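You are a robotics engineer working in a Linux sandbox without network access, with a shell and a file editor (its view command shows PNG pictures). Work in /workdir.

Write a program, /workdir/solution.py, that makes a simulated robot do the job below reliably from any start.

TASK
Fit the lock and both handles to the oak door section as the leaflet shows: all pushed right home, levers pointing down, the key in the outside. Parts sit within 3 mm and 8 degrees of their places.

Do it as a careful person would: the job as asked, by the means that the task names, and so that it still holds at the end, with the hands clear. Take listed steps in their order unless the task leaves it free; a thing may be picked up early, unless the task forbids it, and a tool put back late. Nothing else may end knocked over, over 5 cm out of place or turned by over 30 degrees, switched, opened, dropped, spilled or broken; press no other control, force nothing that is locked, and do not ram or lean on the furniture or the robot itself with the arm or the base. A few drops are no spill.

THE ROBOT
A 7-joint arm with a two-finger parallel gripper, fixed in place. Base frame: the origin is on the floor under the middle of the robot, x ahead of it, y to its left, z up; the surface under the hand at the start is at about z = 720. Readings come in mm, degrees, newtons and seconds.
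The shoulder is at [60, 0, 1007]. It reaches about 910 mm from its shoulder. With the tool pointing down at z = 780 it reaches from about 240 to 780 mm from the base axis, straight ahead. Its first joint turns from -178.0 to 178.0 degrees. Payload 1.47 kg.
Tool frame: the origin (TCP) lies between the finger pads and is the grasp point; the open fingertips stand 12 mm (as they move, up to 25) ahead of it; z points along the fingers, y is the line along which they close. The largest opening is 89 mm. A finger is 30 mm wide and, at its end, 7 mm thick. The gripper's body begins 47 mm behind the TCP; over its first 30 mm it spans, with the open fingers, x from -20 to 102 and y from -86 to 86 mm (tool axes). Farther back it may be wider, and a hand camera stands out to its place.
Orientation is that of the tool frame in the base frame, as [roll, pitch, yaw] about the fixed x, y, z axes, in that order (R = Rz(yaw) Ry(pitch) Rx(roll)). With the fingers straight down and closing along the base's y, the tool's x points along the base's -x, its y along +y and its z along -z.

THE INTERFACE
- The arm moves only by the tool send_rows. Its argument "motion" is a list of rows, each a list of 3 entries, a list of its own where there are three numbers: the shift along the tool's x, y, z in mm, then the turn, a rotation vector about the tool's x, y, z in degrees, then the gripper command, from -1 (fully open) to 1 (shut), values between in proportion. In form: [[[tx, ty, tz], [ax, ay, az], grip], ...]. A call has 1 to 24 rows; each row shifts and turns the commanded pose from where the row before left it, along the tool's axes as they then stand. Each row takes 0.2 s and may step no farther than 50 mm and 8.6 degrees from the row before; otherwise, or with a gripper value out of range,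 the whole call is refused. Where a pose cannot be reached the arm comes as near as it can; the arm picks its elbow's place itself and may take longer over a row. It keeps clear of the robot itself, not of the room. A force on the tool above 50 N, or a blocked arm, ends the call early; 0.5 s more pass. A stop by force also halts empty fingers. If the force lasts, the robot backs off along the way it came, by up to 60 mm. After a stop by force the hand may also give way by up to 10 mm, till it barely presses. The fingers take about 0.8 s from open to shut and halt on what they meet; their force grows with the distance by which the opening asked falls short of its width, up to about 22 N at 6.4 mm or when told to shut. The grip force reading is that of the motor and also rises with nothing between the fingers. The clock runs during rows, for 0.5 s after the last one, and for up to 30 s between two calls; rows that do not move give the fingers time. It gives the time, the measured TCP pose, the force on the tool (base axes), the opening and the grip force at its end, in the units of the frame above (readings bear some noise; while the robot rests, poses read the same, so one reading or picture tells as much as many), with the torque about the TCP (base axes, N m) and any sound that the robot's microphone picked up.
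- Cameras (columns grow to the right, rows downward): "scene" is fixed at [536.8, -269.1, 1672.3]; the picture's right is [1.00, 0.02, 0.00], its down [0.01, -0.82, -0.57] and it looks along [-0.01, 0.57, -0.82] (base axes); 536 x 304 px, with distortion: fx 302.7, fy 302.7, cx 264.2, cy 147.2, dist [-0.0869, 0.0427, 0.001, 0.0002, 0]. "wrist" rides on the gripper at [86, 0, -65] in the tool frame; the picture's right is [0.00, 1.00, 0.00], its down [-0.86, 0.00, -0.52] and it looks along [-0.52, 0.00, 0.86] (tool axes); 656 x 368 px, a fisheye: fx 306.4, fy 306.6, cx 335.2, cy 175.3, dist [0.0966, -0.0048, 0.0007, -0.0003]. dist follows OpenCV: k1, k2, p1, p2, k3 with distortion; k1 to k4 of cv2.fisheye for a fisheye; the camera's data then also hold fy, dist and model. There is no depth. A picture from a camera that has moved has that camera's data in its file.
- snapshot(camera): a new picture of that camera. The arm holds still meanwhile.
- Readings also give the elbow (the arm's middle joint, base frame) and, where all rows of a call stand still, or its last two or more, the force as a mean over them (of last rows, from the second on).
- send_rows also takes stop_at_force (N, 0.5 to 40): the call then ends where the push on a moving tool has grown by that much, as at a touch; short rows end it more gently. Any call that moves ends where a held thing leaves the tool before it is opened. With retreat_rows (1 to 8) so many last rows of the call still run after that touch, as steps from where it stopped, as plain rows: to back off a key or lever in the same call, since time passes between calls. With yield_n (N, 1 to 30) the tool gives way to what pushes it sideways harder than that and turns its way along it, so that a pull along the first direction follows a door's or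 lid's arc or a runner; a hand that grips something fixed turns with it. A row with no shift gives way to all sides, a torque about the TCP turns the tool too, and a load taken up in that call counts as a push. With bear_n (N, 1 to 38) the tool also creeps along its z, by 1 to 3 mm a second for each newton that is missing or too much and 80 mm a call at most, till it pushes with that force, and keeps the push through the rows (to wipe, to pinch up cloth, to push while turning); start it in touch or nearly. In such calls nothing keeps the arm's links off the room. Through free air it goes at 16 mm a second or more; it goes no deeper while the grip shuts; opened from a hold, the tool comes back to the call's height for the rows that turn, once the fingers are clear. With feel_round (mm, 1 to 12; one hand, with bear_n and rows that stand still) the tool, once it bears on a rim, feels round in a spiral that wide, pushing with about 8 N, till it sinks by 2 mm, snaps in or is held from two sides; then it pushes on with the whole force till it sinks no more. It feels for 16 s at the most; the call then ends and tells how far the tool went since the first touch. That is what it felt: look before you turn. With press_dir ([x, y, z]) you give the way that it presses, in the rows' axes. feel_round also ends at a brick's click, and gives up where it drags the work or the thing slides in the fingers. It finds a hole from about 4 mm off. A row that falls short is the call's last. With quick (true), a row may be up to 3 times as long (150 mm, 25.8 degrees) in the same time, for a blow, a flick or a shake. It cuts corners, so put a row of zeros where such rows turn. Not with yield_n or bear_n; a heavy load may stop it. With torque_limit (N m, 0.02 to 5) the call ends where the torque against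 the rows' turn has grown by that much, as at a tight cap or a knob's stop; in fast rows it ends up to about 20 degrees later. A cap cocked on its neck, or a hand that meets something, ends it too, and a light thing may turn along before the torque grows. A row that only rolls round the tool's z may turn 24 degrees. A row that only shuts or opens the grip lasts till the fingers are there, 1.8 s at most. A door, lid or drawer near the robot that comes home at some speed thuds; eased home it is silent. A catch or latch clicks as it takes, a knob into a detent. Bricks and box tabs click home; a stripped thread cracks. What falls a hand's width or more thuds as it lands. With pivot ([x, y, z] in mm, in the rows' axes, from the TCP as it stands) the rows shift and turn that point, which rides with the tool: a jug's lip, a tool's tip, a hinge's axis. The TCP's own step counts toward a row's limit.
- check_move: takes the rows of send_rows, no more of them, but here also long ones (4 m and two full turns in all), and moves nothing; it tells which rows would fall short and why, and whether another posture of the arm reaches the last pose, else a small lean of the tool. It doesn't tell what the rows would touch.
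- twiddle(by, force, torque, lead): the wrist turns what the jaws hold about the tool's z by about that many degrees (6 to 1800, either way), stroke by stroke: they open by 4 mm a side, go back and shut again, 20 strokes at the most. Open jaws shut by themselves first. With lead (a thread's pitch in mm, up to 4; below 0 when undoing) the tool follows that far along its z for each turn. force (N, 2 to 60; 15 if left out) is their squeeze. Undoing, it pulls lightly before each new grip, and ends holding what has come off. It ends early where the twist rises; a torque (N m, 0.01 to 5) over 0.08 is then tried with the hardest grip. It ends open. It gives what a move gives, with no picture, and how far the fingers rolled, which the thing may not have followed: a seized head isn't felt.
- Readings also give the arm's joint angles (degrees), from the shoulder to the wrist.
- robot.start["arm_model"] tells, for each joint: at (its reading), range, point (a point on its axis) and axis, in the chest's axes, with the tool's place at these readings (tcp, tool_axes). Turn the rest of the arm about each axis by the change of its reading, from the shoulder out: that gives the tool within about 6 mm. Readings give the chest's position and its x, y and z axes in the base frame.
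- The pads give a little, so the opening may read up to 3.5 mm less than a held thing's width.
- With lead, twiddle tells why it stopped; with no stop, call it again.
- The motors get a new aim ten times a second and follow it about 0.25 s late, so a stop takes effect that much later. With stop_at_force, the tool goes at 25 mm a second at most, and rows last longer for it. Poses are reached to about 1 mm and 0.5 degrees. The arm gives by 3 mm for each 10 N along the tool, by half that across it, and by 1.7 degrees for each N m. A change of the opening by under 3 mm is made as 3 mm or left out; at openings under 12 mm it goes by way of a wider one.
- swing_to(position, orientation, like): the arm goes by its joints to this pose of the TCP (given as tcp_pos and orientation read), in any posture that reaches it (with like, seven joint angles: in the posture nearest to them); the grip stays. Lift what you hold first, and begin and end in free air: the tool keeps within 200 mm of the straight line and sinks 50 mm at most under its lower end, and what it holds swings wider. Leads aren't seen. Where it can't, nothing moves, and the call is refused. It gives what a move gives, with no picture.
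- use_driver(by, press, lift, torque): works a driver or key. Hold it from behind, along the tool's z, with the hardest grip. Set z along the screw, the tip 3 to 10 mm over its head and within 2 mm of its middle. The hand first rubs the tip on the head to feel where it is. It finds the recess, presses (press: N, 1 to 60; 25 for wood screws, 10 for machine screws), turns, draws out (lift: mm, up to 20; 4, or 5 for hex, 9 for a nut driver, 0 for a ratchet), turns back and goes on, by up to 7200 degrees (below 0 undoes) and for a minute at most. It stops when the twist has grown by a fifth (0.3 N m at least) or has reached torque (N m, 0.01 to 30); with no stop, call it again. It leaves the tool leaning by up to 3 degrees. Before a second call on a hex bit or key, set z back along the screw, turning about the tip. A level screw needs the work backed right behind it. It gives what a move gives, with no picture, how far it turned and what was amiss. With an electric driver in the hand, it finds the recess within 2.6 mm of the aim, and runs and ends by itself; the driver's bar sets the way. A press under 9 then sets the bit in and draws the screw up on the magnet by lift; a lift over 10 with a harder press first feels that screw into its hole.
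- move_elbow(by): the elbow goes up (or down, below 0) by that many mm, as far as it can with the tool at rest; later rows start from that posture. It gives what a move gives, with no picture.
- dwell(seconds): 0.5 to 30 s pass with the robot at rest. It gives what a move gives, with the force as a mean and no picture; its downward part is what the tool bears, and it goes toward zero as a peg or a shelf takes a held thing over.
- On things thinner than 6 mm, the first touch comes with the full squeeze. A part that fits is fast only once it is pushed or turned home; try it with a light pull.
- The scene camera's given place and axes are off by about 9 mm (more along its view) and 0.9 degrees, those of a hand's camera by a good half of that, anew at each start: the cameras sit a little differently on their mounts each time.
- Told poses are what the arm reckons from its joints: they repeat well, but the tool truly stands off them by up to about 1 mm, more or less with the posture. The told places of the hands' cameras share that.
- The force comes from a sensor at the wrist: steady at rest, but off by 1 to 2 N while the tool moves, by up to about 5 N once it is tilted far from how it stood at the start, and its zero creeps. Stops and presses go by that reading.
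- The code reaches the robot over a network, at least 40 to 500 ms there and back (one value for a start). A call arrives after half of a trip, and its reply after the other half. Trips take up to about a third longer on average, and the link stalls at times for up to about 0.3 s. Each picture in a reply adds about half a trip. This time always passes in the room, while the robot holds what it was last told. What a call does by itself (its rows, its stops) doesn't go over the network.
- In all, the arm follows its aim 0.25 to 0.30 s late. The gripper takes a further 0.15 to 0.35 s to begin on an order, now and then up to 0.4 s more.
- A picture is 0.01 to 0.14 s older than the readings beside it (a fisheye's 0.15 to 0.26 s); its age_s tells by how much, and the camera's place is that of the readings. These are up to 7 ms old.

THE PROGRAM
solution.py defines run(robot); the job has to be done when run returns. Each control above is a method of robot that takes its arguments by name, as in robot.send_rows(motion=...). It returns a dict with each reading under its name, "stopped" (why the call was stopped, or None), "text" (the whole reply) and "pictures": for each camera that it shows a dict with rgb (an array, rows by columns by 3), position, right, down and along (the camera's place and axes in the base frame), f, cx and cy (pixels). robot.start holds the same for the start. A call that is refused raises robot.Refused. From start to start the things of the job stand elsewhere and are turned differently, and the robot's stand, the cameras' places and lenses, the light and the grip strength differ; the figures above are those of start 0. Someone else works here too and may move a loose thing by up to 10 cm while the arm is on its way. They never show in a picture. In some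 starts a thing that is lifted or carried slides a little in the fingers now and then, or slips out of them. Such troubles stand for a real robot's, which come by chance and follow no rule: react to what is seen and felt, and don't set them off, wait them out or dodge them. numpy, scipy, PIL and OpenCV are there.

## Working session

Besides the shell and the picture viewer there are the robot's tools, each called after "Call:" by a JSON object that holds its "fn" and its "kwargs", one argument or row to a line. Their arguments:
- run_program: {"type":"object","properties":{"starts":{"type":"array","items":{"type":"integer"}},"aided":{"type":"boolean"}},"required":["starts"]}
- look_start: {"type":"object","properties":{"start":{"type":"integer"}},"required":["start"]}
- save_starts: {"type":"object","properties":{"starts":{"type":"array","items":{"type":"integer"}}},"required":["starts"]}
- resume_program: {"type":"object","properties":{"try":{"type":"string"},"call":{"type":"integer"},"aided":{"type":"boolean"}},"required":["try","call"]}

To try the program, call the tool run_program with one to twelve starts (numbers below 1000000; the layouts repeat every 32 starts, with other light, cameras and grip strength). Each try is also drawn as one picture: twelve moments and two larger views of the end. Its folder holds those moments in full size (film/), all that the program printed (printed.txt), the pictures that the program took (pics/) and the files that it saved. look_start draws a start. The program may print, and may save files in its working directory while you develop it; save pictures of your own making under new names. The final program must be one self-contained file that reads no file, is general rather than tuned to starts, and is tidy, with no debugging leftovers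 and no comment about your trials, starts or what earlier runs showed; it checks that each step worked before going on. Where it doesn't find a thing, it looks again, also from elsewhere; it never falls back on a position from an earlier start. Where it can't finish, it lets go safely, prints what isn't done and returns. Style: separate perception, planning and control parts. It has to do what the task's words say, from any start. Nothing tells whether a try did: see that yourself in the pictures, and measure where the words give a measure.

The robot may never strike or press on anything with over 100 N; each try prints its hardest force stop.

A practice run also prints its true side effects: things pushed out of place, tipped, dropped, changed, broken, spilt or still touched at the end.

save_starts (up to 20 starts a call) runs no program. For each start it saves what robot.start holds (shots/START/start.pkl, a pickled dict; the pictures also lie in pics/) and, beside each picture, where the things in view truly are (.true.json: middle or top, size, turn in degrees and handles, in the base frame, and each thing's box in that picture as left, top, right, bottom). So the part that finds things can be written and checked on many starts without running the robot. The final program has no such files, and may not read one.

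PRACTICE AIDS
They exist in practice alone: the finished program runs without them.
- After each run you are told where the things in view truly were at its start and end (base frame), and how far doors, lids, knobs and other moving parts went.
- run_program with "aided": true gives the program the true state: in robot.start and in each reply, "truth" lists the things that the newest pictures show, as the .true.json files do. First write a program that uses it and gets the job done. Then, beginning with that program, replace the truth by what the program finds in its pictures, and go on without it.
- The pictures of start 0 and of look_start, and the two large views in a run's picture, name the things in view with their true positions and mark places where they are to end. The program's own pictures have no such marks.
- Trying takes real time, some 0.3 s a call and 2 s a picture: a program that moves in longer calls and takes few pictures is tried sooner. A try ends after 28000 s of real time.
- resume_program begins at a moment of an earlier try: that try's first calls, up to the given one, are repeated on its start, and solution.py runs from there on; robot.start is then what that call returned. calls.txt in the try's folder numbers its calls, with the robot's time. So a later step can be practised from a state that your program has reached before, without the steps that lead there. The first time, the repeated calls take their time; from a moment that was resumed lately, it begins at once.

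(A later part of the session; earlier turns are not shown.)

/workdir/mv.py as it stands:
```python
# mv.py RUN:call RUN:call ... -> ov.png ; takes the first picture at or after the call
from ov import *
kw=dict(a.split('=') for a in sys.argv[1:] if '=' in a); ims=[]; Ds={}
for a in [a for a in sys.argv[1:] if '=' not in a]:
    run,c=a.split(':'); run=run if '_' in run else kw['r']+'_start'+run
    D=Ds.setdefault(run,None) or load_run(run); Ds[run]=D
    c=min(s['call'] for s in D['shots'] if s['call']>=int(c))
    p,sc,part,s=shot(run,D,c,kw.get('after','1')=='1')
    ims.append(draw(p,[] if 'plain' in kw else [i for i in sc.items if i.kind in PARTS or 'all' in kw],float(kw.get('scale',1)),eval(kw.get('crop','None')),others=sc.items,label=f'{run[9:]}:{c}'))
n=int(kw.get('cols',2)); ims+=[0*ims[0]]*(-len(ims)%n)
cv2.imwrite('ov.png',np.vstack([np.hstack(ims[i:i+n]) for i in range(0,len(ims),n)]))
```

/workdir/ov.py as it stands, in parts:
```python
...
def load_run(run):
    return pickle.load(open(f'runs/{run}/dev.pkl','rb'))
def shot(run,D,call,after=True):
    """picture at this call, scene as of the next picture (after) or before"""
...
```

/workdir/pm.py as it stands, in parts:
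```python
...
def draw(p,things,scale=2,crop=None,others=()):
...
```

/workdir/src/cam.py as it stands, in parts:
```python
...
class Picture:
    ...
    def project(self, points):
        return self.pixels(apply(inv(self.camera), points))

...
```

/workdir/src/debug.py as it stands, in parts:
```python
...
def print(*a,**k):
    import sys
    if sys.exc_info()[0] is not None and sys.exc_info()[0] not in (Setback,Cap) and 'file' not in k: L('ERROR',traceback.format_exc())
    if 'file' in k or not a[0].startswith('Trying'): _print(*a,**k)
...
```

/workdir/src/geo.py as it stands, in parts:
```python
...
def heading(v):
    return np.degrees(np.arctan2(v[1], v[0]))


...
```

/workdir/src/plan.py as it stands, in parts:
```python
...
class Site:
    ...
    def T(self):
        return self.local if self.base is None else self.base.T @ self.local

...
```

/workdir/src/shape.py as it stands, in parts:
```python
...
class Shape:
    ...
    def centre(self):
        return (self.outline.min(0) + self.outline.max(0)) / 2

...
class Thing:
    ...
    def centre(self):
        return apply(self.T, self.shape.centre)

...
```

```bash
cd /workdir && W=170 ./lg 048_start5 707 1300 | cut -c1-170
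```

```text
[707]   lead -6.0 -> -3.2 F [-0.5  0.9 -0. ] off [-0.  0. -0.]
[722]  inspect 4 keyhol0 0.64 -11.0(-10.1) cylind0 0.60 -10.5(-9.5) spindl0 0.61 -0.6(-0.2) rose1 0.61 -0.0(-0.4) PROUD ['keyhole plate', 'cylinder'] LOST [] 2s
[722]  push cylinder 10
[732]   press 10 moved [ 0.3 17.9  0.4] left [-0.5  0.5 -0.2]
[743]  inspect 4 keyhol0 0.60 -1.1(-0.2) cylind0 0.60 -0.4(0.4) spindl0 0.61 -0.5(-0.2) rose1 0.63 0.1(-0.4) PROUD [] LOST [] 2s
[743] == rose at [ 40. 129.  12.] clock 1666 cpu 328 wall 2505
[749]  review 3 lock b 0.74 d0.9/0 lever 0.59 d1.4/1 rose 0.68 d7.8/3 5s
[749]  plan st[-110.  129.   10.] c17.7 take 0/-155 1.1 leave 0/117 1.1 sh0 6s
[764]  picked F [-0.5 -0.1 -1. ]
[764]  carry st[-110.  129.   10.] c1.1 take - leave 0/118 1.1 sh0
[769]   aim [ 0.  0. -0.] [0. 0. 0.]
[771]   aim [0. 0. 0.] [ 0.  0. -0.]
[773]   lead -6.0 -> -0.5 F [-0.2  0.4 -0. ] off [0. 0. 0.]
[777] == rose at [-110.  129.   11.] clock 1773 cpu 346 wall 2609
[787]  review 3 lock b 0.69 d0.8/0 lever 0.57 d1.3/0 rose 0.67 d0.4/4 5s
[787]  plan st[-109.  129.   25.] c10.7 take 36/13 1.1 leave 54/-24 1.0 sh0 9s
[801]  picked F [-0.5  0.  -0.7]
[801]  carry st[-109.  129.   25.] c3.1 take - leave 54/-24 1.0 sh0
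[805]   aim [-0.  0. -0.] [-0.  0.  0.]
[807]   aim [-0. -0. -0.] [-0.  0. -0.]
[809]   lead -6.0 -> -1.7 F [-0.3  0.3 -0.1] off [-0. -0. -0.]
[813] == rose at [-110.  129.   25.] clock 1877 cpu 366 wall 2705
[822]  review 3 lock b 0.72 d0.5/0 lever 0.57 d0.5/0 rose 0.51 d1.9/4 5s
[822]  plan HOME0 c1.6 take 24/-24 0.0 leave 0/-81 0.9 sh1 8s
[835]  picked F [-0.4 -0.4 -0.9]
[835]  carry HOME0 c1.1 take - leave 1/-81 1.1 sh1
[846]   touch 0.6 2.40 
[856]   touch 0.6 3.60 
[860]   aim [-0.5  0.  -0.1] [0.  1.1 0.1]
[862]   aim [-0.2  0.5 -0.1] [0.  1.2 0.2]
[865]   lead 1.0 -> 0.8 F [-0.4  0.1 -3.5] off [-0.2  0.5 -0.1]
[866]   touch 1.5 0.00 
[870]  push rose 10
[879]   press 10 moved [-0.   8.6  0.6] left [ 0.2  2.9 -0.6]
[885]  inspect 2 keyhol0 0.65 -0.9(-0.2) cylind0 0.65 -0.4(0.4) spindl0 0.48 -0.3(-0.2) rose0 0.60 -1.2(-0.7) PROUD [] LOST [] 1s
[885] == keyhole plate at [  50. -121.   25.] clock 2031 cpu 385 wall 2875
[892]  review 3 keyhol 0.46 d7.8/23 2s
[892]   tumbled keyhole plate 9 0.46 e3 6s
[892]  plan HOME1 c2.2 take 13/-88 0.1 leave 10/92 1.9 sh3 9s
[906]   slide stop 23.3 short F [-0.5  0.6 -0.2]
[910] SETBACK the keyhole plate slipped from the fingers
[910] == search ['keyhole plate'] ['keyhole plate']
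[931]  route None 0s q [ 56.1  52.9  -0.6  36.2 -21.2 107.4 -54.8]
[931]  review 7 cylind 0.72 d0.7/0 leafle 0.69 d1.3/0 key 0.77 d3.8/1 1s
[931]  found keyhol 0.50 [  97. -139.   24.] up[1.  0.  0.3] e2 6s
[931]  inspect 4 keyhol0 0.62 -0.9(-0.2) cylind0 0.58 -0.3(0.4) spindl0 0.59 -0.5(-0.2) rose0 0.61 -1.2(-0.7) rose1 0.66 0.1(-0.4) PROUD [] LOST [] 2s
[931] == keyhole plate at [  97. -139.   24.] clock 2144 cpu 416 wall 2992
[939]  review 3 keyhol 0.45 d0.9/1 1s
[939]  plan st[-110.  129.   25.] c7.1 take 24/-88 0.0 leave 30/36 0.9 sh0 15s
[952]  picked F [-0.3  0.  -0.6]
[952]  carry st[-110.  129.   25.] c1.4 take - leave 29/35 0.7 sh0
[955]   aim [-0.  0. -0.] [-0. -0. -0.]
[957]   aim [-0. -0.  0.] [-0.  0.  0.]
[959]   lead -6.0 -> -0.3 F [-0.2 -0.1  0.4] off [-0. -0.  0.]
[963] == keyhole plate at [-110.  129.   25.] clock 2242 cpu 434 wall 3088
[970]  review 3 lock b 0.69 d0.6/0 lever 0.56 d0.2/0 keyhol 0.08 d1.3/94 GONE 4s
[970] == search ['keyhole plate'] ['keyhole plate']
[985]  route None 0s q [ 57.8  52.4  -5.5  37.3 -17.7 106.5 -55.8]
[985]  review 10 lock b 0.73 d0.2/0 lever 0.61 d0.1/0 5s
[985]  found keyhol 0.59 [-89. 108.  25.] up[1. 0. 0.] e1 8s
[985]  inspect 4 keyhol0 0.62 -0.9(-0.2) cylind0 0.60 -0.3(0.4) spindl0 0.57 -0.4(-0.2) rose0 0.60 -1.4(-0.7) rose1 0.69 0.1(-0.4) PROUD [] LOST [] 2s
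[985] SETBACK something is not where it was
[985] == keyhole plate at [-89. 108.  25.] clock 2290 cpu 454 wall 3143
[992]  review 3 lock b 0.75 d0.4/0 lever 0.61 d0.5/0 keyhol 0.57 d0.6/4 3s
[992]  plan st[-110.  129.   24.] c9.3 take 25/38 0.0 leave 30/96 1.0 sh0 6s
[1005]  picked F [ 0.3 -0.3 -0.5]
[1005]  carry st[-110.  129.   24.] c2.0 take - leave 30/96 0.7 sh0
[1008]   aim [0. 0. 0.] [0. 0. 0.]
[1010]   aim [-0. -0. -0.] [0. 0. 0.]
[1012]   lead -6.0 -> 0.0 F [-0.3 -0.3  0.7] off [ 0.  0. -0.]
[1016] == keyhole plate at [-110.  129.   25.] clock 2383 cpu 465 wall 3222
[1023]  review 3 lock b 0.71 d0.9/0 lever 0.60 d0.2/0 keyhol 0.47 d12.8/27 5s
[1023]  plan st[-110.  129.   24.] c7.6 take 7/97 0.0 leave 20/37 0.9 sh0 6s
[1036]  picked F [-0.3  0.1 -0.3]
[1036]  carry st[-110.  129.   24.] c1.1 take - leave 18/37 0.1 sh0
[1038]   aim [ 0. -0. -0.] [ 0. -0. -0.]
[1040]   aim [ 0. -0.  0.] [ 0.  0. -0.]
[1042]   lead -6.0 -> -0.2 F [-0.1  0.6  0.8] off [ 0. -0.  0.]
[1046] == keyhole plate at [-110.  129.   24.] clock 2456 cpu 478 wall 3288
[1054]  review 3 lock b 0.71 d1.1/0 lever 0.57 d0.5/0 keyhol 0.20 d9.3/43 GONE 5s
[1054] == search ['keyhole plate'] ['keyhole plate']
[1069]  route None 0s q [ 56.4  53.1  -1.5  35.9 -20.6 107.5 -54.8]
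[1069]  review 10 lock b 0.74 d0.7/0 lever 0.59 d0.4/1 5s
[1069]  found keyhol 0.57 [-126.  146.   25.] up[ 1.   0.  -0.1] e1 7s
[1069]  inspect 4 keyhol0 0.62 -0.9(-0.2) cylind0 0.60 -0.3(0.4) spindl0 0.57 -0.5(-0.2) rose0 0.61 -1.0(-0.7) rose1 0.65 0.1(-0.4) PROUD [] LOST [] 2s
[1069] SETBACK something is not where it was
[1069] == keyhole plate at [-126.  146.   25.] clock 2511 cpu 498 wall 3343
[1076]  review 3 lock b 0.69 d1.0/0 lever 0.55 d0.3/1 keyhol 0.50 d0.5/1 3s
[1076]  plan st[-110.  129.   24.] c8.9 take 27/-144 0.8 leave 20/97 0.0 sh0 8s
[1091]  picked F [-0.7  0.5 -0.2]
[1091]  carry st[-110.  129.   24.] c1.1 take - leave 18/97 0.0 sh0
[1096]   aim [ 0.  0. -0.] [-0.  0.  0.]
[1098]   aim [ 0. -0.  0.] [-0. -0. -0.]
[1100]   lead -6.0 -> -0.1 F [-0.3  0.1  0.7] off [0. 0. 0.]
[1104] == search [] ['keyhole plate']
[1131]  route None 0s q [ 56.   52.6  -0.6  36.7 -21.2 107.2 -54.6]
[1131]  review 12 cylind 0.74 d1.1/0 lock b 0.73 d0.7/0 leafle 0.64 d3.9/0 leafle 0.71 d3.5/1 key 0.79 d2.6/1 lever 0.54 d2.7/6 lever 0.52 d0.8/1 keyhol 0.55 d12.7/30 9s
[1131]  found  0s
[1131]  inspect 4 keyhol0 0.62 -0.9(-0.2) cylind0 0.59 -0.3(0.4) spindl0 0.57 -0.5(-0.2) rose0 0.60 -1.1(-0.7) rose1 0.65 -0.0(-0.4) PROUD [] LOST [] 2s
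[1131] == keyhole plate at [-123.  127.   25.] clock 2667 cpu 523 wall 3470
[1139]  review 3 lock b 0.72 d0.7/0 lever 0.53 d2.9/5 keyhol 0.46 d0.2/1 3s
[1139]  plan st[-130.  130.   24.] c7.1 take 9/96 0.0 leave 20/95 0.0 sh0 9s
[1152]  picked F [-0.4  0.6 -0.3]
[1152]  carry st[-130.  130.   24.] c1.1 take - leave 18/95 0.0 sh0
[1154]   aim [ 0.  0. -0.] [ 0. -0.  0.]
[1156]   aim [-0.  0. -0.] [0. 0. 0.]
[1158]   lead -6.0 -> 0.1 F [0.1 0.2 0.6] off [-0.  0. -0.]
[1162] == keyhole plate at [-130.  130.   25.] clock 2749 cpu 536 wall 3536
[1168]  review 3 lock b 0.69 d0.6/0 lever 0.51 d0.6/2 keyhol 0.47 d12.2/25 3s
[1168]  plan st[-130.  130.   24.] c7.1 take 5/97 0.0 leave 20/96 0.0 sh0 9s
[1181]  picked F [-0.2  0.4 -0.7]
[1181]  carry st[-130.  130.   24.] c1.1 take - leave 21/97 0.0 sh0
[1183]   aim [0. 0. 0.] [-0. -0.  0.]
[1185]   aim [ 0. -0. -0.] [-0. -0. -0.]
[1187]   lead -6.0 -> -0.3 F [0.1 0.3 0.1] off [ 0. -0. -0.]
[1191] == keyhole plate at [-130.  130.   24.] clock 2819 cpu 551 wall 3601
[1197]  review 3 lock b 0.71 d0.4/0 lever 0.50 d0.6/1 keyhol 0.09 d1.3/8 GONE 3s
[1197] == search ['keyhole plate'] ['keyhole plate']
[1212]  route None 0s q [ 57.7  52.   -4.8  38.  -18.4 106.1 -55.5]
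[1212]  review 10 lock b 0.74 d0.4/0 lever 0.55 d0.3/1 5s
[1212]  found keyhol 0.51 [-157.  124.   25.] up[1.  0.  0.3] e2 8s
[1212]  inspect 4 keyhol0 0.62 -1.0(-0.2) cylind0 0.60 -0.4(0.4) spindl0 0.56 -0.5(-0.2) rose0 0.60 -1.1(-0.7) rose1 0.68 0.1(-0.4) PROUD [] LOST [] 2s
[1212] SETBACK something is not where it was
[1212] == keyhole plate at [-157.  124.   25.] clock 2863 cpu 569 wall 3647
[1220]  review 3 lock b 0.69 d0.5/0 keyhol 0.48 d0.6/2 1s
[1220]  plan st[-130.  130.   25.] c7.6 take 27/95 0.4 leave 30/-53 0.9 sh0 2s
[1233]  picked F [-0.6  0.1 -0.9]
[1233]  carry st[-130.  130.   25.] c1.5 take - leave 29/-53 0.8 sh0
[1236]   aim [-0. -0.  0.] [ 0. -0.  0.]
[1238]   aim [-0. -0.  0.] [ 0. -0.  0.]
[1240]   lead -6.0 -> -0.1 F [0.4 0.1 0.3] off [-0. -0.  0.]
[1244] == keyhole plate at [-130.  130.   25.] clock 2949 cpu 574 wall 3716
[1250]  review 3 lock b 0.70 d0.9/0 lever 0.51 d0.9/0 keyhol 0.14 d10.2/122 GONE 3s
[1250] == search ['keyhole plate'] ['keyhole plate']
[1265]  route None 0s q [ 57.8  51.7  -5.2  38.7 -18.  105.7 -55.5]
[1265]  review 10 lock b 0.74 d0.2/0 lever 0.57 d0.1/0 4s
[1265]  found keyhol 0.51 [-147.  112.   25.] up[ 1.  -0.  -0.2] e2 7s
[1265]  inspect 4 keyhol0 0.63 -1.0(-0.2) cylind0 0.59 -0.3(0.4) spindl0 0.57 -0.5(-0.2) rose0 0.61 -1.0(-0.7) rose1 0.67 0.1(-0.4) PROUD [] LOST [] 2s
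[1265] SETBACK something is not where it was
[1265] == keyhole plate at [-147.  112.   25.] clock 2992 cpu 592 wall 3763
[1266] CAP
[1267] Traceback (most recent call last):
[1267] END clock 3010 cpu 592 wall 3772
```

```bash
cd /workdir && python3 mv.py r=048 5:382 5:384 5:401 5:620 5:622 5:639 cols=2 scale=1.4 && cat src/kinds.py && grep -n "def plate\|def cylinder\|def rose" -A16 src/models.py | head -90
```

```text
class Kind:
    """A kind of thing: its shape, how it may lie, and where it belongs in the door.

    twins are turns that leave the shape as it is, doubts are moves after which it looks much the same.
    A part goes in along entry, in its own frame, on or into its anchor; a through part may go either way.
    A wheel can stand anywhere on its rim.
    """

    def __init__(self, name, shape, attitudes=(np.eye(4),), twins=(), doubts=(), homes=(), holders=None,
                 entry=Y, anchor=None, through=False, wheel=False):
        self.name, self.shape, self.attitudes, self.doubts, self.homes = name, shape, attitudes, doubts, homes
        self.twins, self.holders = [np.eye(4), *twins], holders or {}
        self.entry, self.anchor, self.through, self.wheel = entry, anchor, through, wheel

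    @cached_property
    def rests(self):
        return resting(self.shape, self.attitudes, np.clip(600 / self.shape.radius, 5, 15))

    @cached_property
    def tumbles(self):
        """Poses in which the thing touches a level top in any attitude at all."""
        ups = [up for up in VIEW_DIRECTIONS if all(apply(twin, up) @ (3, 2, 9) <= up @ (3, 2, 9) + 1 for twin in self.twins)]
        return resting(self.shape, [inv(frame((0, 0, 0), X, up)) for up in ups], 15)

    def levelled(self, T):
        """The poses near T in which the thing rests as it does on a level top or in a holder."""
        ups = np.array([twin[:3, :3] @ attitude[2, :3] for attitude in (*self.attitudes, np.eye(4)) for twin in self.twins])
        if self.wheel:
            ups = np.r_[ups[np.abs(ups[:, 1]) > 0.1], [unit(T[2, :3] * (1, 0, 1))]]
        swings = np.cross(np.unique(ups[ups @ T[2, :3] > 0.96].round(4), axis=0), T[2, :3])
        return [T @ shift(self.shape.centre) @ twist([0, 0, 0, *np.degrees(swing)]) @ shift(-self.shape.centre) for swing in swings]


def both_faces(home):
    """A home on the door's outside, and the one opposite."""
    return [home, shift(home[:3, 3] * (1, -1, 1)) @ turn(Z, 180)]


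def either_way(axis, *lengths):
    return [shift(sign * length * axis) for length in lengths for sign in (-1, 1)]


def common_holders(row):
    """Poses, on a board, of parts in the holders that both boards have."""
    return {LEVER: [shift(-105, row, 115) @ turn(Z, a) @ shift(0, 46.6, 0) for a in range(0, 360, 15)],
            PLATE: [shift(20, row, 25.4) @ turn(Z, a) for a in (0, 180)],
            ROSE: [shift(110, row, 25.4) @ turn(Z, a) @ shift(0, 4.9, 0) for a in (0, 180)]}


LOCK = Kind("lock", lock_shape(), [np.eye(4), turn(X, 86.5), turn(X, -86.5)], doubts=[turn(Z, 180)], homes=[np.eye(4)], entry=-Z)
CYLINDER = Kind("cylinder", cylinder_shape(), [turn(Y, -8), turn(X, 90)], [turn(X, 180)], homes=[shift(-30, 0, -50)], through=True)
SPINDLE = Kind("spindle", spindle_shape(), doubts=either_way(Y, 5), homes=[shift(36, 0, -50)], through=True,
               twins=[turn(Z, a) @ turn(Y, b) for a in (0, 180) for b in (0, 90, 180, 270)][1:])
PLATE = Kind("keyhole plate", plate_shape(), [turn(X, 90), *(turn(Y, a) for a in range(-90, 91, 45))], [turn(X, 180)],
             [turn(Y, a) for a in range(45, 360, 45)], [shift(-38, -27, -50), shift(-38, 27, -50) @ turn(X, 180)],
             anchor=CYLINDER, wheel=True)
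ROSE = Kind("rose", rose_shape(), [turn(X, 90), turn(X, -60), *(turn(Y, a) for a in range(0, 180, 45))], [turn(Y, 180)],
            [*(shift(0, -9.8, 0) @ turn(Z, 180) @ turn(Y, a) for a in range(0, 180, 45)), *(turn(Y, a) for a in range(30, 180, 30))],
            both_faces(shift(36, -22, -50)), wheel=True)
LOOK_ALIKES = {PLATE: (ROSE, shift(0, 4.9, 0)), ROSE: (PLATE, shift(0, -4.9, 0))}
LEVER = Kind("lever", lever_shape(), [turn(Y, 90), turn(Y, -90)], homes=both_faces(shift(36, -32, -50)),
             doubts=[*either_way(Y, 7), *either_way(Z, 7, 15), *(shift(-46.6 * Y) @ turn(Z, a) @ shift(46.6 * Y) for a in range(45, 360, 45))],
             anchor=SPINDLE)
KEY = Kind("key", key_shape(), twins=[turn(Y, 180)], homes=[shift(-32, -33, -50)], anchor=CYLINDER)
PARTS = LOCK, LEVER, CYLINDER, SPINDLE, KEY, PLATE, ROSE       # the easiest to tell apart come first

DOOR = Kind("door", door_shape(), doubts=[turn(Z, 180), *either_way(X, 12, 24)])
BOARDS = (Kind("lock board", lock_board_shape(), doubts=[turn(Z, 180)],
               holders={**common_holders(-45), LOCK: [shift(30, 50, 74) @ turn(Z, a) for a in (0, 180)]}),
          Kind("cylinder board", cylinder_board_shape(), doubts=[turn(Z, 180)],
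               holders={**common_holders(45), CYLINDER: [shift(48.1, -40, 22.8)], SPINDLE: [shift(115, -30, 18.4)],
                        KEY: [shift(-35, -26.7, 18.6)]}))
LEAFLETS = tuple(Kind("leaflet", leaflet_shape(*size), doubts=either_way(Y, 12, 25)) for size in ((235, 236), (193, 265)))


class Item(Thing):
    """A thing of a known kind: how well pictures bear it out, its home once it is fitted, and the grips and moves that failed on it."""

    def __init__(self, kind, T):
        super().__init__(kind.shape, T)
        self.kind, self.support, self.home, self.failed, self.setbacks = kind, 0.0, None, [], 0
74:def cylinder_board_shape():
75-    shape = board_shape(45).box(-44, -26, -56, -28, 0, 14.5, edges=False)
76-    for x0, x1, y in ((19, 61, -60), (19, 61, -20), (98, 128, -60), (98, 128, 0)):
77-        shape.box(x0, x1, y - 4, y + 4, 0, 17.5, edges=False)
78-    return shape
79-
80-
81-def leaflet_shape(depth, height):
82-    """A leaflet on its stand; origin on the bench, the printed side towards -y."""
83-    foot, top = -depth / 2, depth / 2 - 37
84-    shape = Shape(8).tint(GREY, (-200, 0, 1), (200, 0, 1))
85-    shape.prism([[foot, 0], [top, height], [top + 3, height - 2], [foot + 4, 0]], -210, 210, ALONG_X, edges=False)
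86-    shape.box(-210, 210, foot, -foot, 0, 1.5, edges=False)
87-    shape.line([[-210, foot, 2], [-210, top, height], [210, top, height], [210, foot, 2], [-210, foot, 2]])
88-    shape.line([[-210, foot + 6, 2], [-210, -foot, 2], [210, -foot, 2], [210, foot + 6, 2]])
89-    rib = [[-foot - 10, 2], [foot + 0.72 * (top - foot) + 4, 0.72 * height], [foot + 5, 2]]
90-    for x in (-126, 126):
--
105:def cylinder_shape():
106-    """Origin in the middle of the round part, the stem towards -x."""
107-    shape = Shape(2).tint(YELLOW, (-12, -25, 0), (-12, 25, 0), 16)
108-    shape.rod((0, 0), 8.27, -32.8, 32.8, ALONG_Y).box(-24.6, -6.7, -32.8, 32.8, -4.87, 4.87)
109-    for side in (-1, 1):
110-        shape.line(lift(arc((0, 0), 8.27, -140, 140), side * 4.7, ALONG_Y))
111-        shape.mark(rectangle(-6.25, 2.3, -1.1, 1.1), side * 32.8, ALONG_Y, 1)
112-    return shape
113-
114-
115-def spindle_shape():
116-    shape = Shape(4).tint(GREY, (0, -48, 0), (0, 48, 0), 12)
117-    section = np.concatenate([np.array([[4, -3.2], [4, 3.2]]) @ turn(Z, angle)[:2, :2].T for angle in range(0, 360, 90)])
118-    shape.prism(section, -53.8, 53.8, ALONG_Y, edges=False).box(-2.9, 2.9, -54.9, 54.9, -2.9, 2.9, edges=False)
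119-    for plane, side in itertools.product((ALONG_Z, ALONG_Z @ turn(Y, 90)), (-1, 1)):
120-        shape.mark(rectangle(-3.2, 3.2, -53.8, 53.8), side * 4, plane)
121-    for side in (-1, 1):
--
126:def plate_shape():
127-    shape = Shape(2.5).tint(GREY, (-12, 0, 15), (12, 0, 15), 6).tint(GREY, (-12, 0, -15), (12, 0, -15), 6)
128-    shape.rod((0, 0), 24.7, -4.8, 4.8, ALONG_Y)
129-    for y in (-4.8, 4.8):
130-        shape.mark(keyhole((7.6, 0), 9.45, -17, 6), y, ALONG_Y)
131-    return shape
132-
133-
134:def rose_shape():
135-    """Origin on the face that meets the door, the pegs towards +y."""
136-    shape = Shape(2.5).tint(GREY, (-12, -5, 15), (12, -5, 15), 6).tint(GREY, (-12, -5, -15), (12, -5, -15), 6)
137-    shape.rod((0, 0), 24.7, -9.8, 0, ALONG_Y)
138-    for x in (-19.2, 19.2):
139-        shape.rod((x, 0), 2.75, 0, 12.4, ALONG_Y)
140-    return shape.mark(arc((0, 0), 7.1), 0, ALONG_Y).mark(arc((0, 0), 7.1), -9.8, ALONG_Y)
141-
142-
143-def lever_shape():
144-    """Origin at the socket's mouth, which faces +y; the grip points along -z."""
145-    shape = Shape(3).tint(GREY, (0, -6, 0), (0, -50, 0), 5).tint(GREY, (0, -46.6, -12), (0, -46.6, -108), 10)
146-    shape.rod((0, 0), 9.3, -58.3, 0, ALONG_Y).rod((0, -46.6), 9.1, -114.5, -9.3, ALONG_Z, (True, False))
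147-    return shape.mark(rectangle(-4.4, 4.4, -4.4, 4.4), 0, ALONG_Y, 2)
148-
149-
150-def key_shape():
```

View /workdir/ov.png

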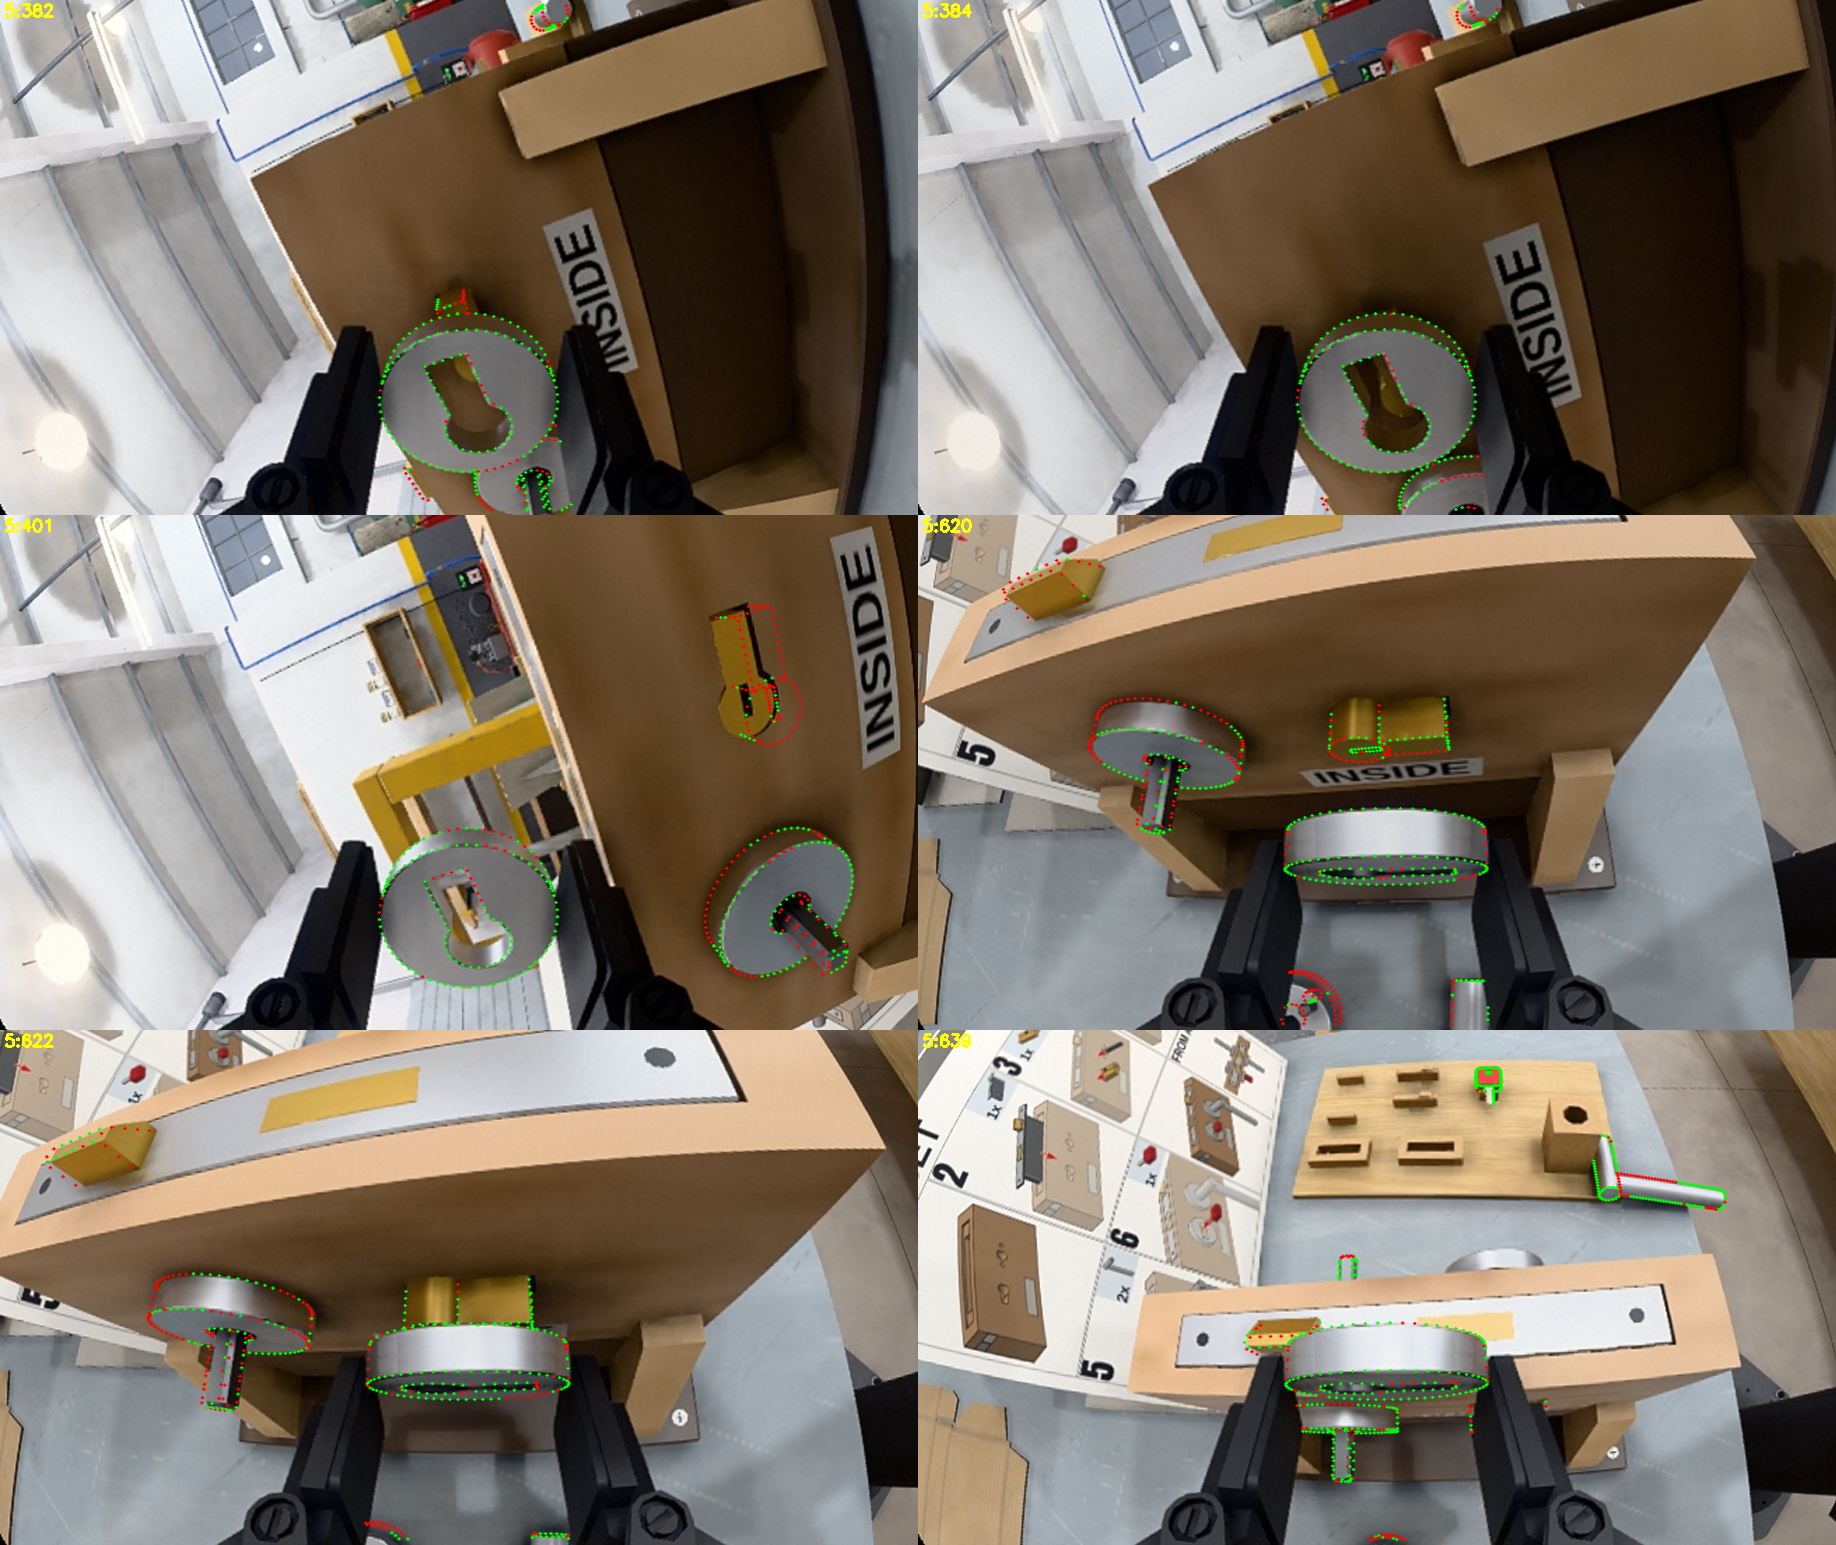

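```bash
cd /workdir && cat ov.py | head -60; cat > t77.py <<'E'
from ov import *
import sys
run=sys.argv[1]; D=load_run(run); name=sys.argv[4]
for s in D['shots']:
    if int(sys.argv[2])<=s['call']<=int(sys.argv[3]):
        p,sc,part,s=shot(run,D,s['call'],True)
        for x in s['truth']:
            if x['name']==name:
                its=[i for i in sc.items if i.kind.name in name and i.home is None]
                i=min(its,key=lambda i:np.linalg.norm(i.centre-x['centre']),default=None)
                if i is not None and np.linalg.norm(i.centre-x['centre'])<30: print(s['call'],{k:v for k,v in x.items() if k not in('name','box')},'est',i.centre.round(1),round(heading(i.T[:3,0]),1),i.T[2,:3].round(2))
E
python3 t77.py 048_start5 578 640 "keyhole plate"
```

```text
from lab import *
from PIL import Image
kw_off=os.environ.get("OFF",0)
ALLK=(DOOR,)+BOARDS+LEAFLETS+PARTS
def load_run(run):
    return pickle.load(open(f'runs/{run}/dev.pkl','rb'))
def shot(run,D,call,after=True):
    """picture at this call, scene as of the next picture (after) or before"""
    k=[s['call'] for s in D['shots']].index(call); s=D['shots'][k]
    st=D['shots'][k+1]['state'] if after and k+1<len(D['shots']) else s['state']
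    sc=Scene()
    for kk,T,su,h in st['items']: i=Item(ALLK[kk],T); i.support=su; i.home=h; sc.items.append(i)
    sc.door=sc.items[0] if sc.items else None
    f=sorted(glob.glob(f'runs/{run}/pics/*_wrist.png'),key=lambda n:int(os.path.basename(n).split('_')[0])); f=f[len(f)-len(D['shots'])+k-int(kw_off):]
    p=Picture(dict(s,rgb=np.array(Image.open(f[0]).convert('RGB'))),s['T'],s['width'],Mount(st['mount']))
    part=None
    if s['held']:
        h=D['shots'][k+1]['held'] if after and k+1<len(D['shots']) and D['shots'][k+1]['held'] else s['held']
        part=sc.items[h[0]]; part.T=s['T']@h[1]
    return p,sc,part,s
if __name__=='__main__':
    run=sys.argv[1]; D=load_run(run); kw=dict(a.split('=') for a in sys.argv[2:] if '=' in a); ims=[]
    for c in [int(a) for a in sys.argv[2:] if '=' not in a]:
        p,sc,part,s=shot(run,D,c,kw.get('after','1')=='1')
        crop=eval(kw.get('crop','None'))
        ims.append(draw(p,[] if 'plain' in kw else sc.items,float(kw.get('scale',1)),crop,label=c))
    n=int(kw.get('cols',2)); ims+=[0*ims[0]]*(-len(ims)%n)
    cv2.imwrite('ov.png',np.vstack([np.hstack(ims[i:i+n]) for i in range(0,len(ims),n)]))
def scene_at(D,call):
    st=D['states'][call]; sc=Scene(); sc.bench=st['bench']
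    for kk,T,su,h in st['items']: i=Item(ALLK[kk],T); i.support=su; i.home=h; sc.items.append(i)
    sc.door=sc.items[0]; sc.put_up_walls()
    return sc,Planner(Kinematics(D['start']),Mount(st['mount']),sc),st
579 {'centre': [344.0, 379.0, 725.0], 'size': [10.0, 50.0, 50.0], 'yaw': -45.0, 'tilt': 90, 'foot_top_z': [720.0, 730.0]} est [344.2 378.  725.6] -51.3 [-0.09  1.   -0.04]
583 {'centre': [344.0, 379.0, 725.0], 'size': [10.0, 50.0, 50.0], 'yaw': -45.0, 'tilt': 90, 'foot_top_z': [720.0, 730.0]} est [344.2 378.  725.6] -51.3 [-0.09  1.   -0.04]
585 {'centre': [344.0, 379.0, 725.0], 'size': [10.0, 50.0, 50.0], 'yaw': -45.0, 'tilt': 90, 'foot_top_z': [720.0, 730.0]} est [344. 378. 724.] -49.6 [-0.  1.  0.]
590 {'centre': [344.0, 379.0, 725.0], 'size': [10.0, 50.0, 50.0], 'yaw': -45.0, 'tilt': 90, 'foot_top_z': [720.0, 730.0]} est [344.4 378.6 723.9] -49.5 [-0.  1. -0.]
592 {'centre': [344.0, 379.0, 725.0], 'size': [10.0, 50.0, 50.0], 'yaw': -45.0, 'tilt': 90, 'foot_top_z': [720.0, 730.0]} est [344.5 378.8 723.8] -49.5 [-0.  1. -0.]
594 {'centre': [344.0, 379.0, 725.0], 'size': [10.0, 50.0, 50.0], 'yaw': -45.0, 'tilt': 90, 'foot_top_z': [720.0, 730.0]} est [344.4 378.6 723.9] -49.5 [-0.  1. -0.]
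597 {'centre': [344.0, 380.0, 725.0], 'size': [10.0, 50.0, 50.0], 'yaw': 91.0, 'tilt': 90, 'foot_top_z': [720.0, 730.0]} est [344.4 378.6 723.9] -49.5 [-0.  1. -0.]
599 {'centre': [344.0, 380.0, 770.0], 'size': [10.0, 50.0, 50.0], 'yaw': 169.0, 'tilt': 90, 'foot_top_z': [765.0, 775.0]} est [345.1 379.3 768.8] -48.9 [-0.  1. -0.]
604 {'centre': [498.0, 379.0, 953.0], 'size': [10.0, 50.0, 50.0], 'yaw': -44.0, 'tilt': 7, 'foot_top_z': [925.0, 981.0]} est [498.4 377.9 950.1] 45.1 [-0. -0.  1.]
620 {'centre': [442.0, 382.0, 862.0], 'size': [10.0, 50.0, 50.0], 'yaw': -44.0, 'tilt': 7, 'foot_top_z': [834.0, 890.0]} est [442.2 380.9 859.2] 45.0 [ 0.01 -0.    1.  ]
622 {'centre': [455.0, 368.0, 860.0], 'size': [10.0, 50.0, 50.0], 'yaw': -45.0, 'tilt': 7, 'foot_top_z': [832.0, 887.0]} est [455.8 366.7 857.3] 44.9 [ 0. -0.  1.]
639 {'centre': [498.0, 379.0, 953.0], 'size': [10.0, 50.0, 50.0], 'yaw': -45.0, 'tilt': 6, 'foot_top_z': [926.0, 980.0]} est [498.6 377.5 950.2] 45.2 [0. 0. 1.]
```

```bash
cd /workdir && cat src/fit.py | sed -n 1,75p; grep -n "^def draw" -A28 lab.py
```

```text
def fit(things, pictures, others, give, reaches, about=None, mount_give=(1e-4,) * 6):
    """Move the things, as one body, until their edges lie on those in the pictures.

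    give tells how far they may be from where they are now: six spreads along and about the axes of the
    frame about, or else the base's axes. With mount_give, the camera's place on the hand is corrected too.
    """
    about, mount = shift(things[0].centre) if about is None else about, pictures[0].mount
    stiffness, drift = 1 / np.r_[give, mount_give] ** 2.0, np.zeros(12)
    for reach in reaches:
        found = [Edges(picture, thing, [*things, *others], reach) for picture in pictures for thing in things]
        for spread in np.geomspace(0.7 * reach, max(0.25 * reach, 0.6), 4):
            H, g = np.diag(stiffness), -stiffness * drift
            for edges in (edges for edges in found if len(edges.points)):
                ways, trust = edges.misses(spread)
                J = edges.slopes(about)
                weighted = J.T * trust / max(0.7, 0.5 * spread) ** 2
                H, g = H + weighted @ J, g + weighted @ ways
            step = np.linalg.solve(H, g)
            for thing in things:
                thing.T = about @ twist(step[:6]) @ inv(about) @ thing.T
            about, mount.T, drift = about @ twist(step[:6]), mount.T @ twist(step[6:]), drift + step


def edge_support(thing, pictures, others=()):
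    """From 0 to 1, how well the edges in the pictures bear the thing out."""
    things = [thing, *(other for other in others if other is not thing)]
    found = [Edges(picture, thing, things, 2) for picture in pictures]
    return sum(edges.misses(1.0)[1].sum() for edges in found) / (sum(edges.weights.sum() for edges in found) + 20)


def support(thing, pictures, others=()):
    """From 0 to 1, how well the pictures bear the thing out, by its edges and its colour."""
    others, probes, misfit = [other for other in others if other is not thing], apply(thing.T, thing.shape.probes), [[0]]
    for picture in pictures:
        tones = picture.sample(picture.project(probes)[None])[0]
        misfit.append(colour_misfit(tones)[range(len(probes)), thing.shape.colours][picture.visible(probes, others)])
    found = [edges for edges in (Edges(picture, thing, [thing, *others], 4) for picture in pictures) if len(edges.points)]
    agreement = sum(len(edges.points) * edges.agreement() for edges in found) / (sum(len(edges.points) for edges in found) + 20)
    return agreement * (1 - 0.6 * np.concatenate(misfit).mean())


def best_pictures(points, pictures, others, count, margin=0):
    """For each point, the pictures that show it best: near, not at their rim, and with nothing more than margin before it."""
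    costs = []
    for picture in pictures:
        off_centre = np.abs(picture.project(points) / picture.size - 0.5).max(1)
        cost = np.linalg.norm(points - picture.eye, axis=1) * (1 + 8 * (off_centre - 0.4).clip(0))
        costs.append(np.where(picture.visible(points + 12 * Z + margin * unit(picture.eye - points), others), cost, np.inf))
    return [[pictures[k] for k in np.argsort(cost)[:count] if cost[k] < 800] for cost in np.reshape(costs, (len(pictures), len(points))).T]


def match(shape, poses, spot, moves, picture):
    """How well the shape matches the picture, for each move away from spot and each of the poses there."""
    centres = spot + poses[:, :3, :3] @ shape.centre + poses[:, :3, 3]
    middle = centres.mean(0)
    views = np.argmax(np.einsum("nji,nj->ni", poses[:, :3, :3], picture.eye - centres) @ VIEW_DIRECTIONS.T, 1)
    points, tangents = np.stack([shape.template(view) for view in views], 1) @ poses[:, :3, :3].transpose(0, 2, 1)
    probes = shape.probes @ poses[:, :3, :3].transpose(0, 2, 1)
    points = np.concatenate([points, probes], 1) + spot + poses[:, None, :3, 3]
    pixels = picture.project(points)
    along = picture.project(points[:, :tangents.shape[1]] + tangents) - pixels[:, :tangents.shape[1]]
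    layer = np.round(np.arctan2(along[..., 1], along[..., 0]) / np.pi * EDGE_WAYS).astype(int) % EDGE_WAYS
    layer = np.c_[layer, np.tile(EDGE_WAYS + shape.colours, (len(poses), 1))]
    scale = int(np.clip(round(search_step(shape) * picture.focal[0] / np.linalg.norm(middle - picture.eye) / 2.4), 1, 5))
    maps = picture.evidence(scale)
    cell = np.clip(np.round((pixels + 0.5) / scale - 0.5).astype(int) + BORDER, 0, np.array(maps.shape[:0:-1]) - 1)
    index = np.ravel_multi_index((layer, cell[..., 1], cell[..., 0]), maps.shape)
    steps = np.round((picture.project(middle + moves) - picture.project(middle)) / scale).astype(int) @ (1, maps.shape[2])
    return np.array([maps.take(index + step, mode="clip").sum(1) for step in steps]) / (60 * tangents.shape[1])


def search_step(shape):
    return np.clip(shape.radius / 12, 3.75, 15)


11:def draw(p,things,scale=2,crop=None,others=(),label=''):
12-    im=cv2.resize(np.ascontiguousarray(p.rgb[:,:,::-1]),None,fx=scale,fy=scale,interpolation=cv2.INTER_CUBIC)
13-    for t in things:
14-        e=Edges(p,t,list(things)+list(others),2)
15-        if not len(e.points): continue
16-        w,tr=e.misses(1.0)
17-        for o,k in zip(e.origin,tr):
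18-            cv2.circle(im,tuple((((o+0.5)*scale-0.5)*16).astype(int)),16,(0,255,0) if k>0.35 else (0,0,255),-1,cv2.LINE_AA,4)
19-    if crop is not None: im=np.ascontiguousarray(im[int(max(0,crop[1])*scale):int(crop[3]*scale),int(max(0,crop[0])*scale):int(crop[2]*scale)])
20-    if label and im.size: cv2.putText(im,str(label),(4,16),0,0.55,(0,255,255),2)
21-    return im
22-def truths(S):
23-    seen={}
24-    for s in S:
25-        for t in s.get('truth') or []: seen[(t['name'],tuple(t['centre']))]=t
26-    return list(seen.values())
27-
28-NAMES={'lock':'sash lock','cylinder':'lock cylinder','spindle':'square spindle','keyhole plate':'keyhole plate','rose':'lever rose','lever':'steel lever','key':'door key'}
29-def err(item,TR):
30-    return min([np.linalg.norm(item.centre-x['centre']) for x in TR if x['name']==NAMES.get(item.kind.name,item.kind.name)] or [-1])
31-ALL={k.name+str(i):k for i,k in enumerate((DOOR,)+BOARDS+LEAFLETS+PARTS)}
32-def dump(sc,mount,f): pickle.dump(([( [n for n in ALL if ALL[n] is i.kind][0],i.T,i.support) for i in sc.items],sc.bench,mount.T),open(f,'wb'))
33-def undump(f):
34-    it,b,M=pickle.load(open(f,'rb')); sc=Scene(); sc.bench=b
35-    for n,T,s in it: i=Item(ALL[n],T); i.support=s; sc.items.append(i)
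36-    sc.door=sc.items[0]; sc.put_up_walls(); return sc,M
37-
38-KIN=Kinematics(pickle.load(open('/workdir/shots/0/start.pkl','rb')))
```

```bash
cd /workdir && cat > zv.py <<'E'
# zv.py r=048 5:579 ... kind=plate : zoomed crops round the loose item of that kind nearest the picture's middle
from ov import *
kw=dict(a.split('=') for a in sys.argv[1:] if '=' in a); ims=[]; Ds={}; R=int(kw.get('R',60))
for a in [a for a in sys.argv[1:] if '=' not in a]:
    run,c=a.split(':'); run=run if '_' in run else kw['r']+'_start'+run
    D=Ds.setdefault(run,None) or load_run(run); Ds[run]=D
    c=min(s['call'] for s in D['shots'] if s['call']>=int(c))
    p,sc,part,s=shot(run,D,c,kw.get('after','1')=='1')
    its=[i for i in sc.items if kw['kind'] in i.kind.name]
    it=part if part in its else min(its,key=lambda i:np.linalg.norm(p.project(i.centre[None])[0]-(328,184))+1000*(i.home is not None))
    u,v=np.clip(p.project(it.centre[None])[0].astype(int),R,(656-R,368-R))
    ims.append(draw(p,[] if 'plain' in kw else [it],float(kw.get('scale',4)),(u-R,v-R,u+R,v+R),others=sc.items,label=f'{run[9:]}:{c}'))
n=int(kw.get('cols',3)); ims+=[0*ims[0]]*(-len(ims)%n)
cv2.imwrite('ov.png',np.vstack([np.hstack(ims[i:i+n]) for i in range(0,len(ims),n)]))
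E
python3 zv.py r=048 kind=plate 5:579 5:583 5:585 5:590 5:592 5:594 R=65 scale=3.5
```

```text
(no output)
```

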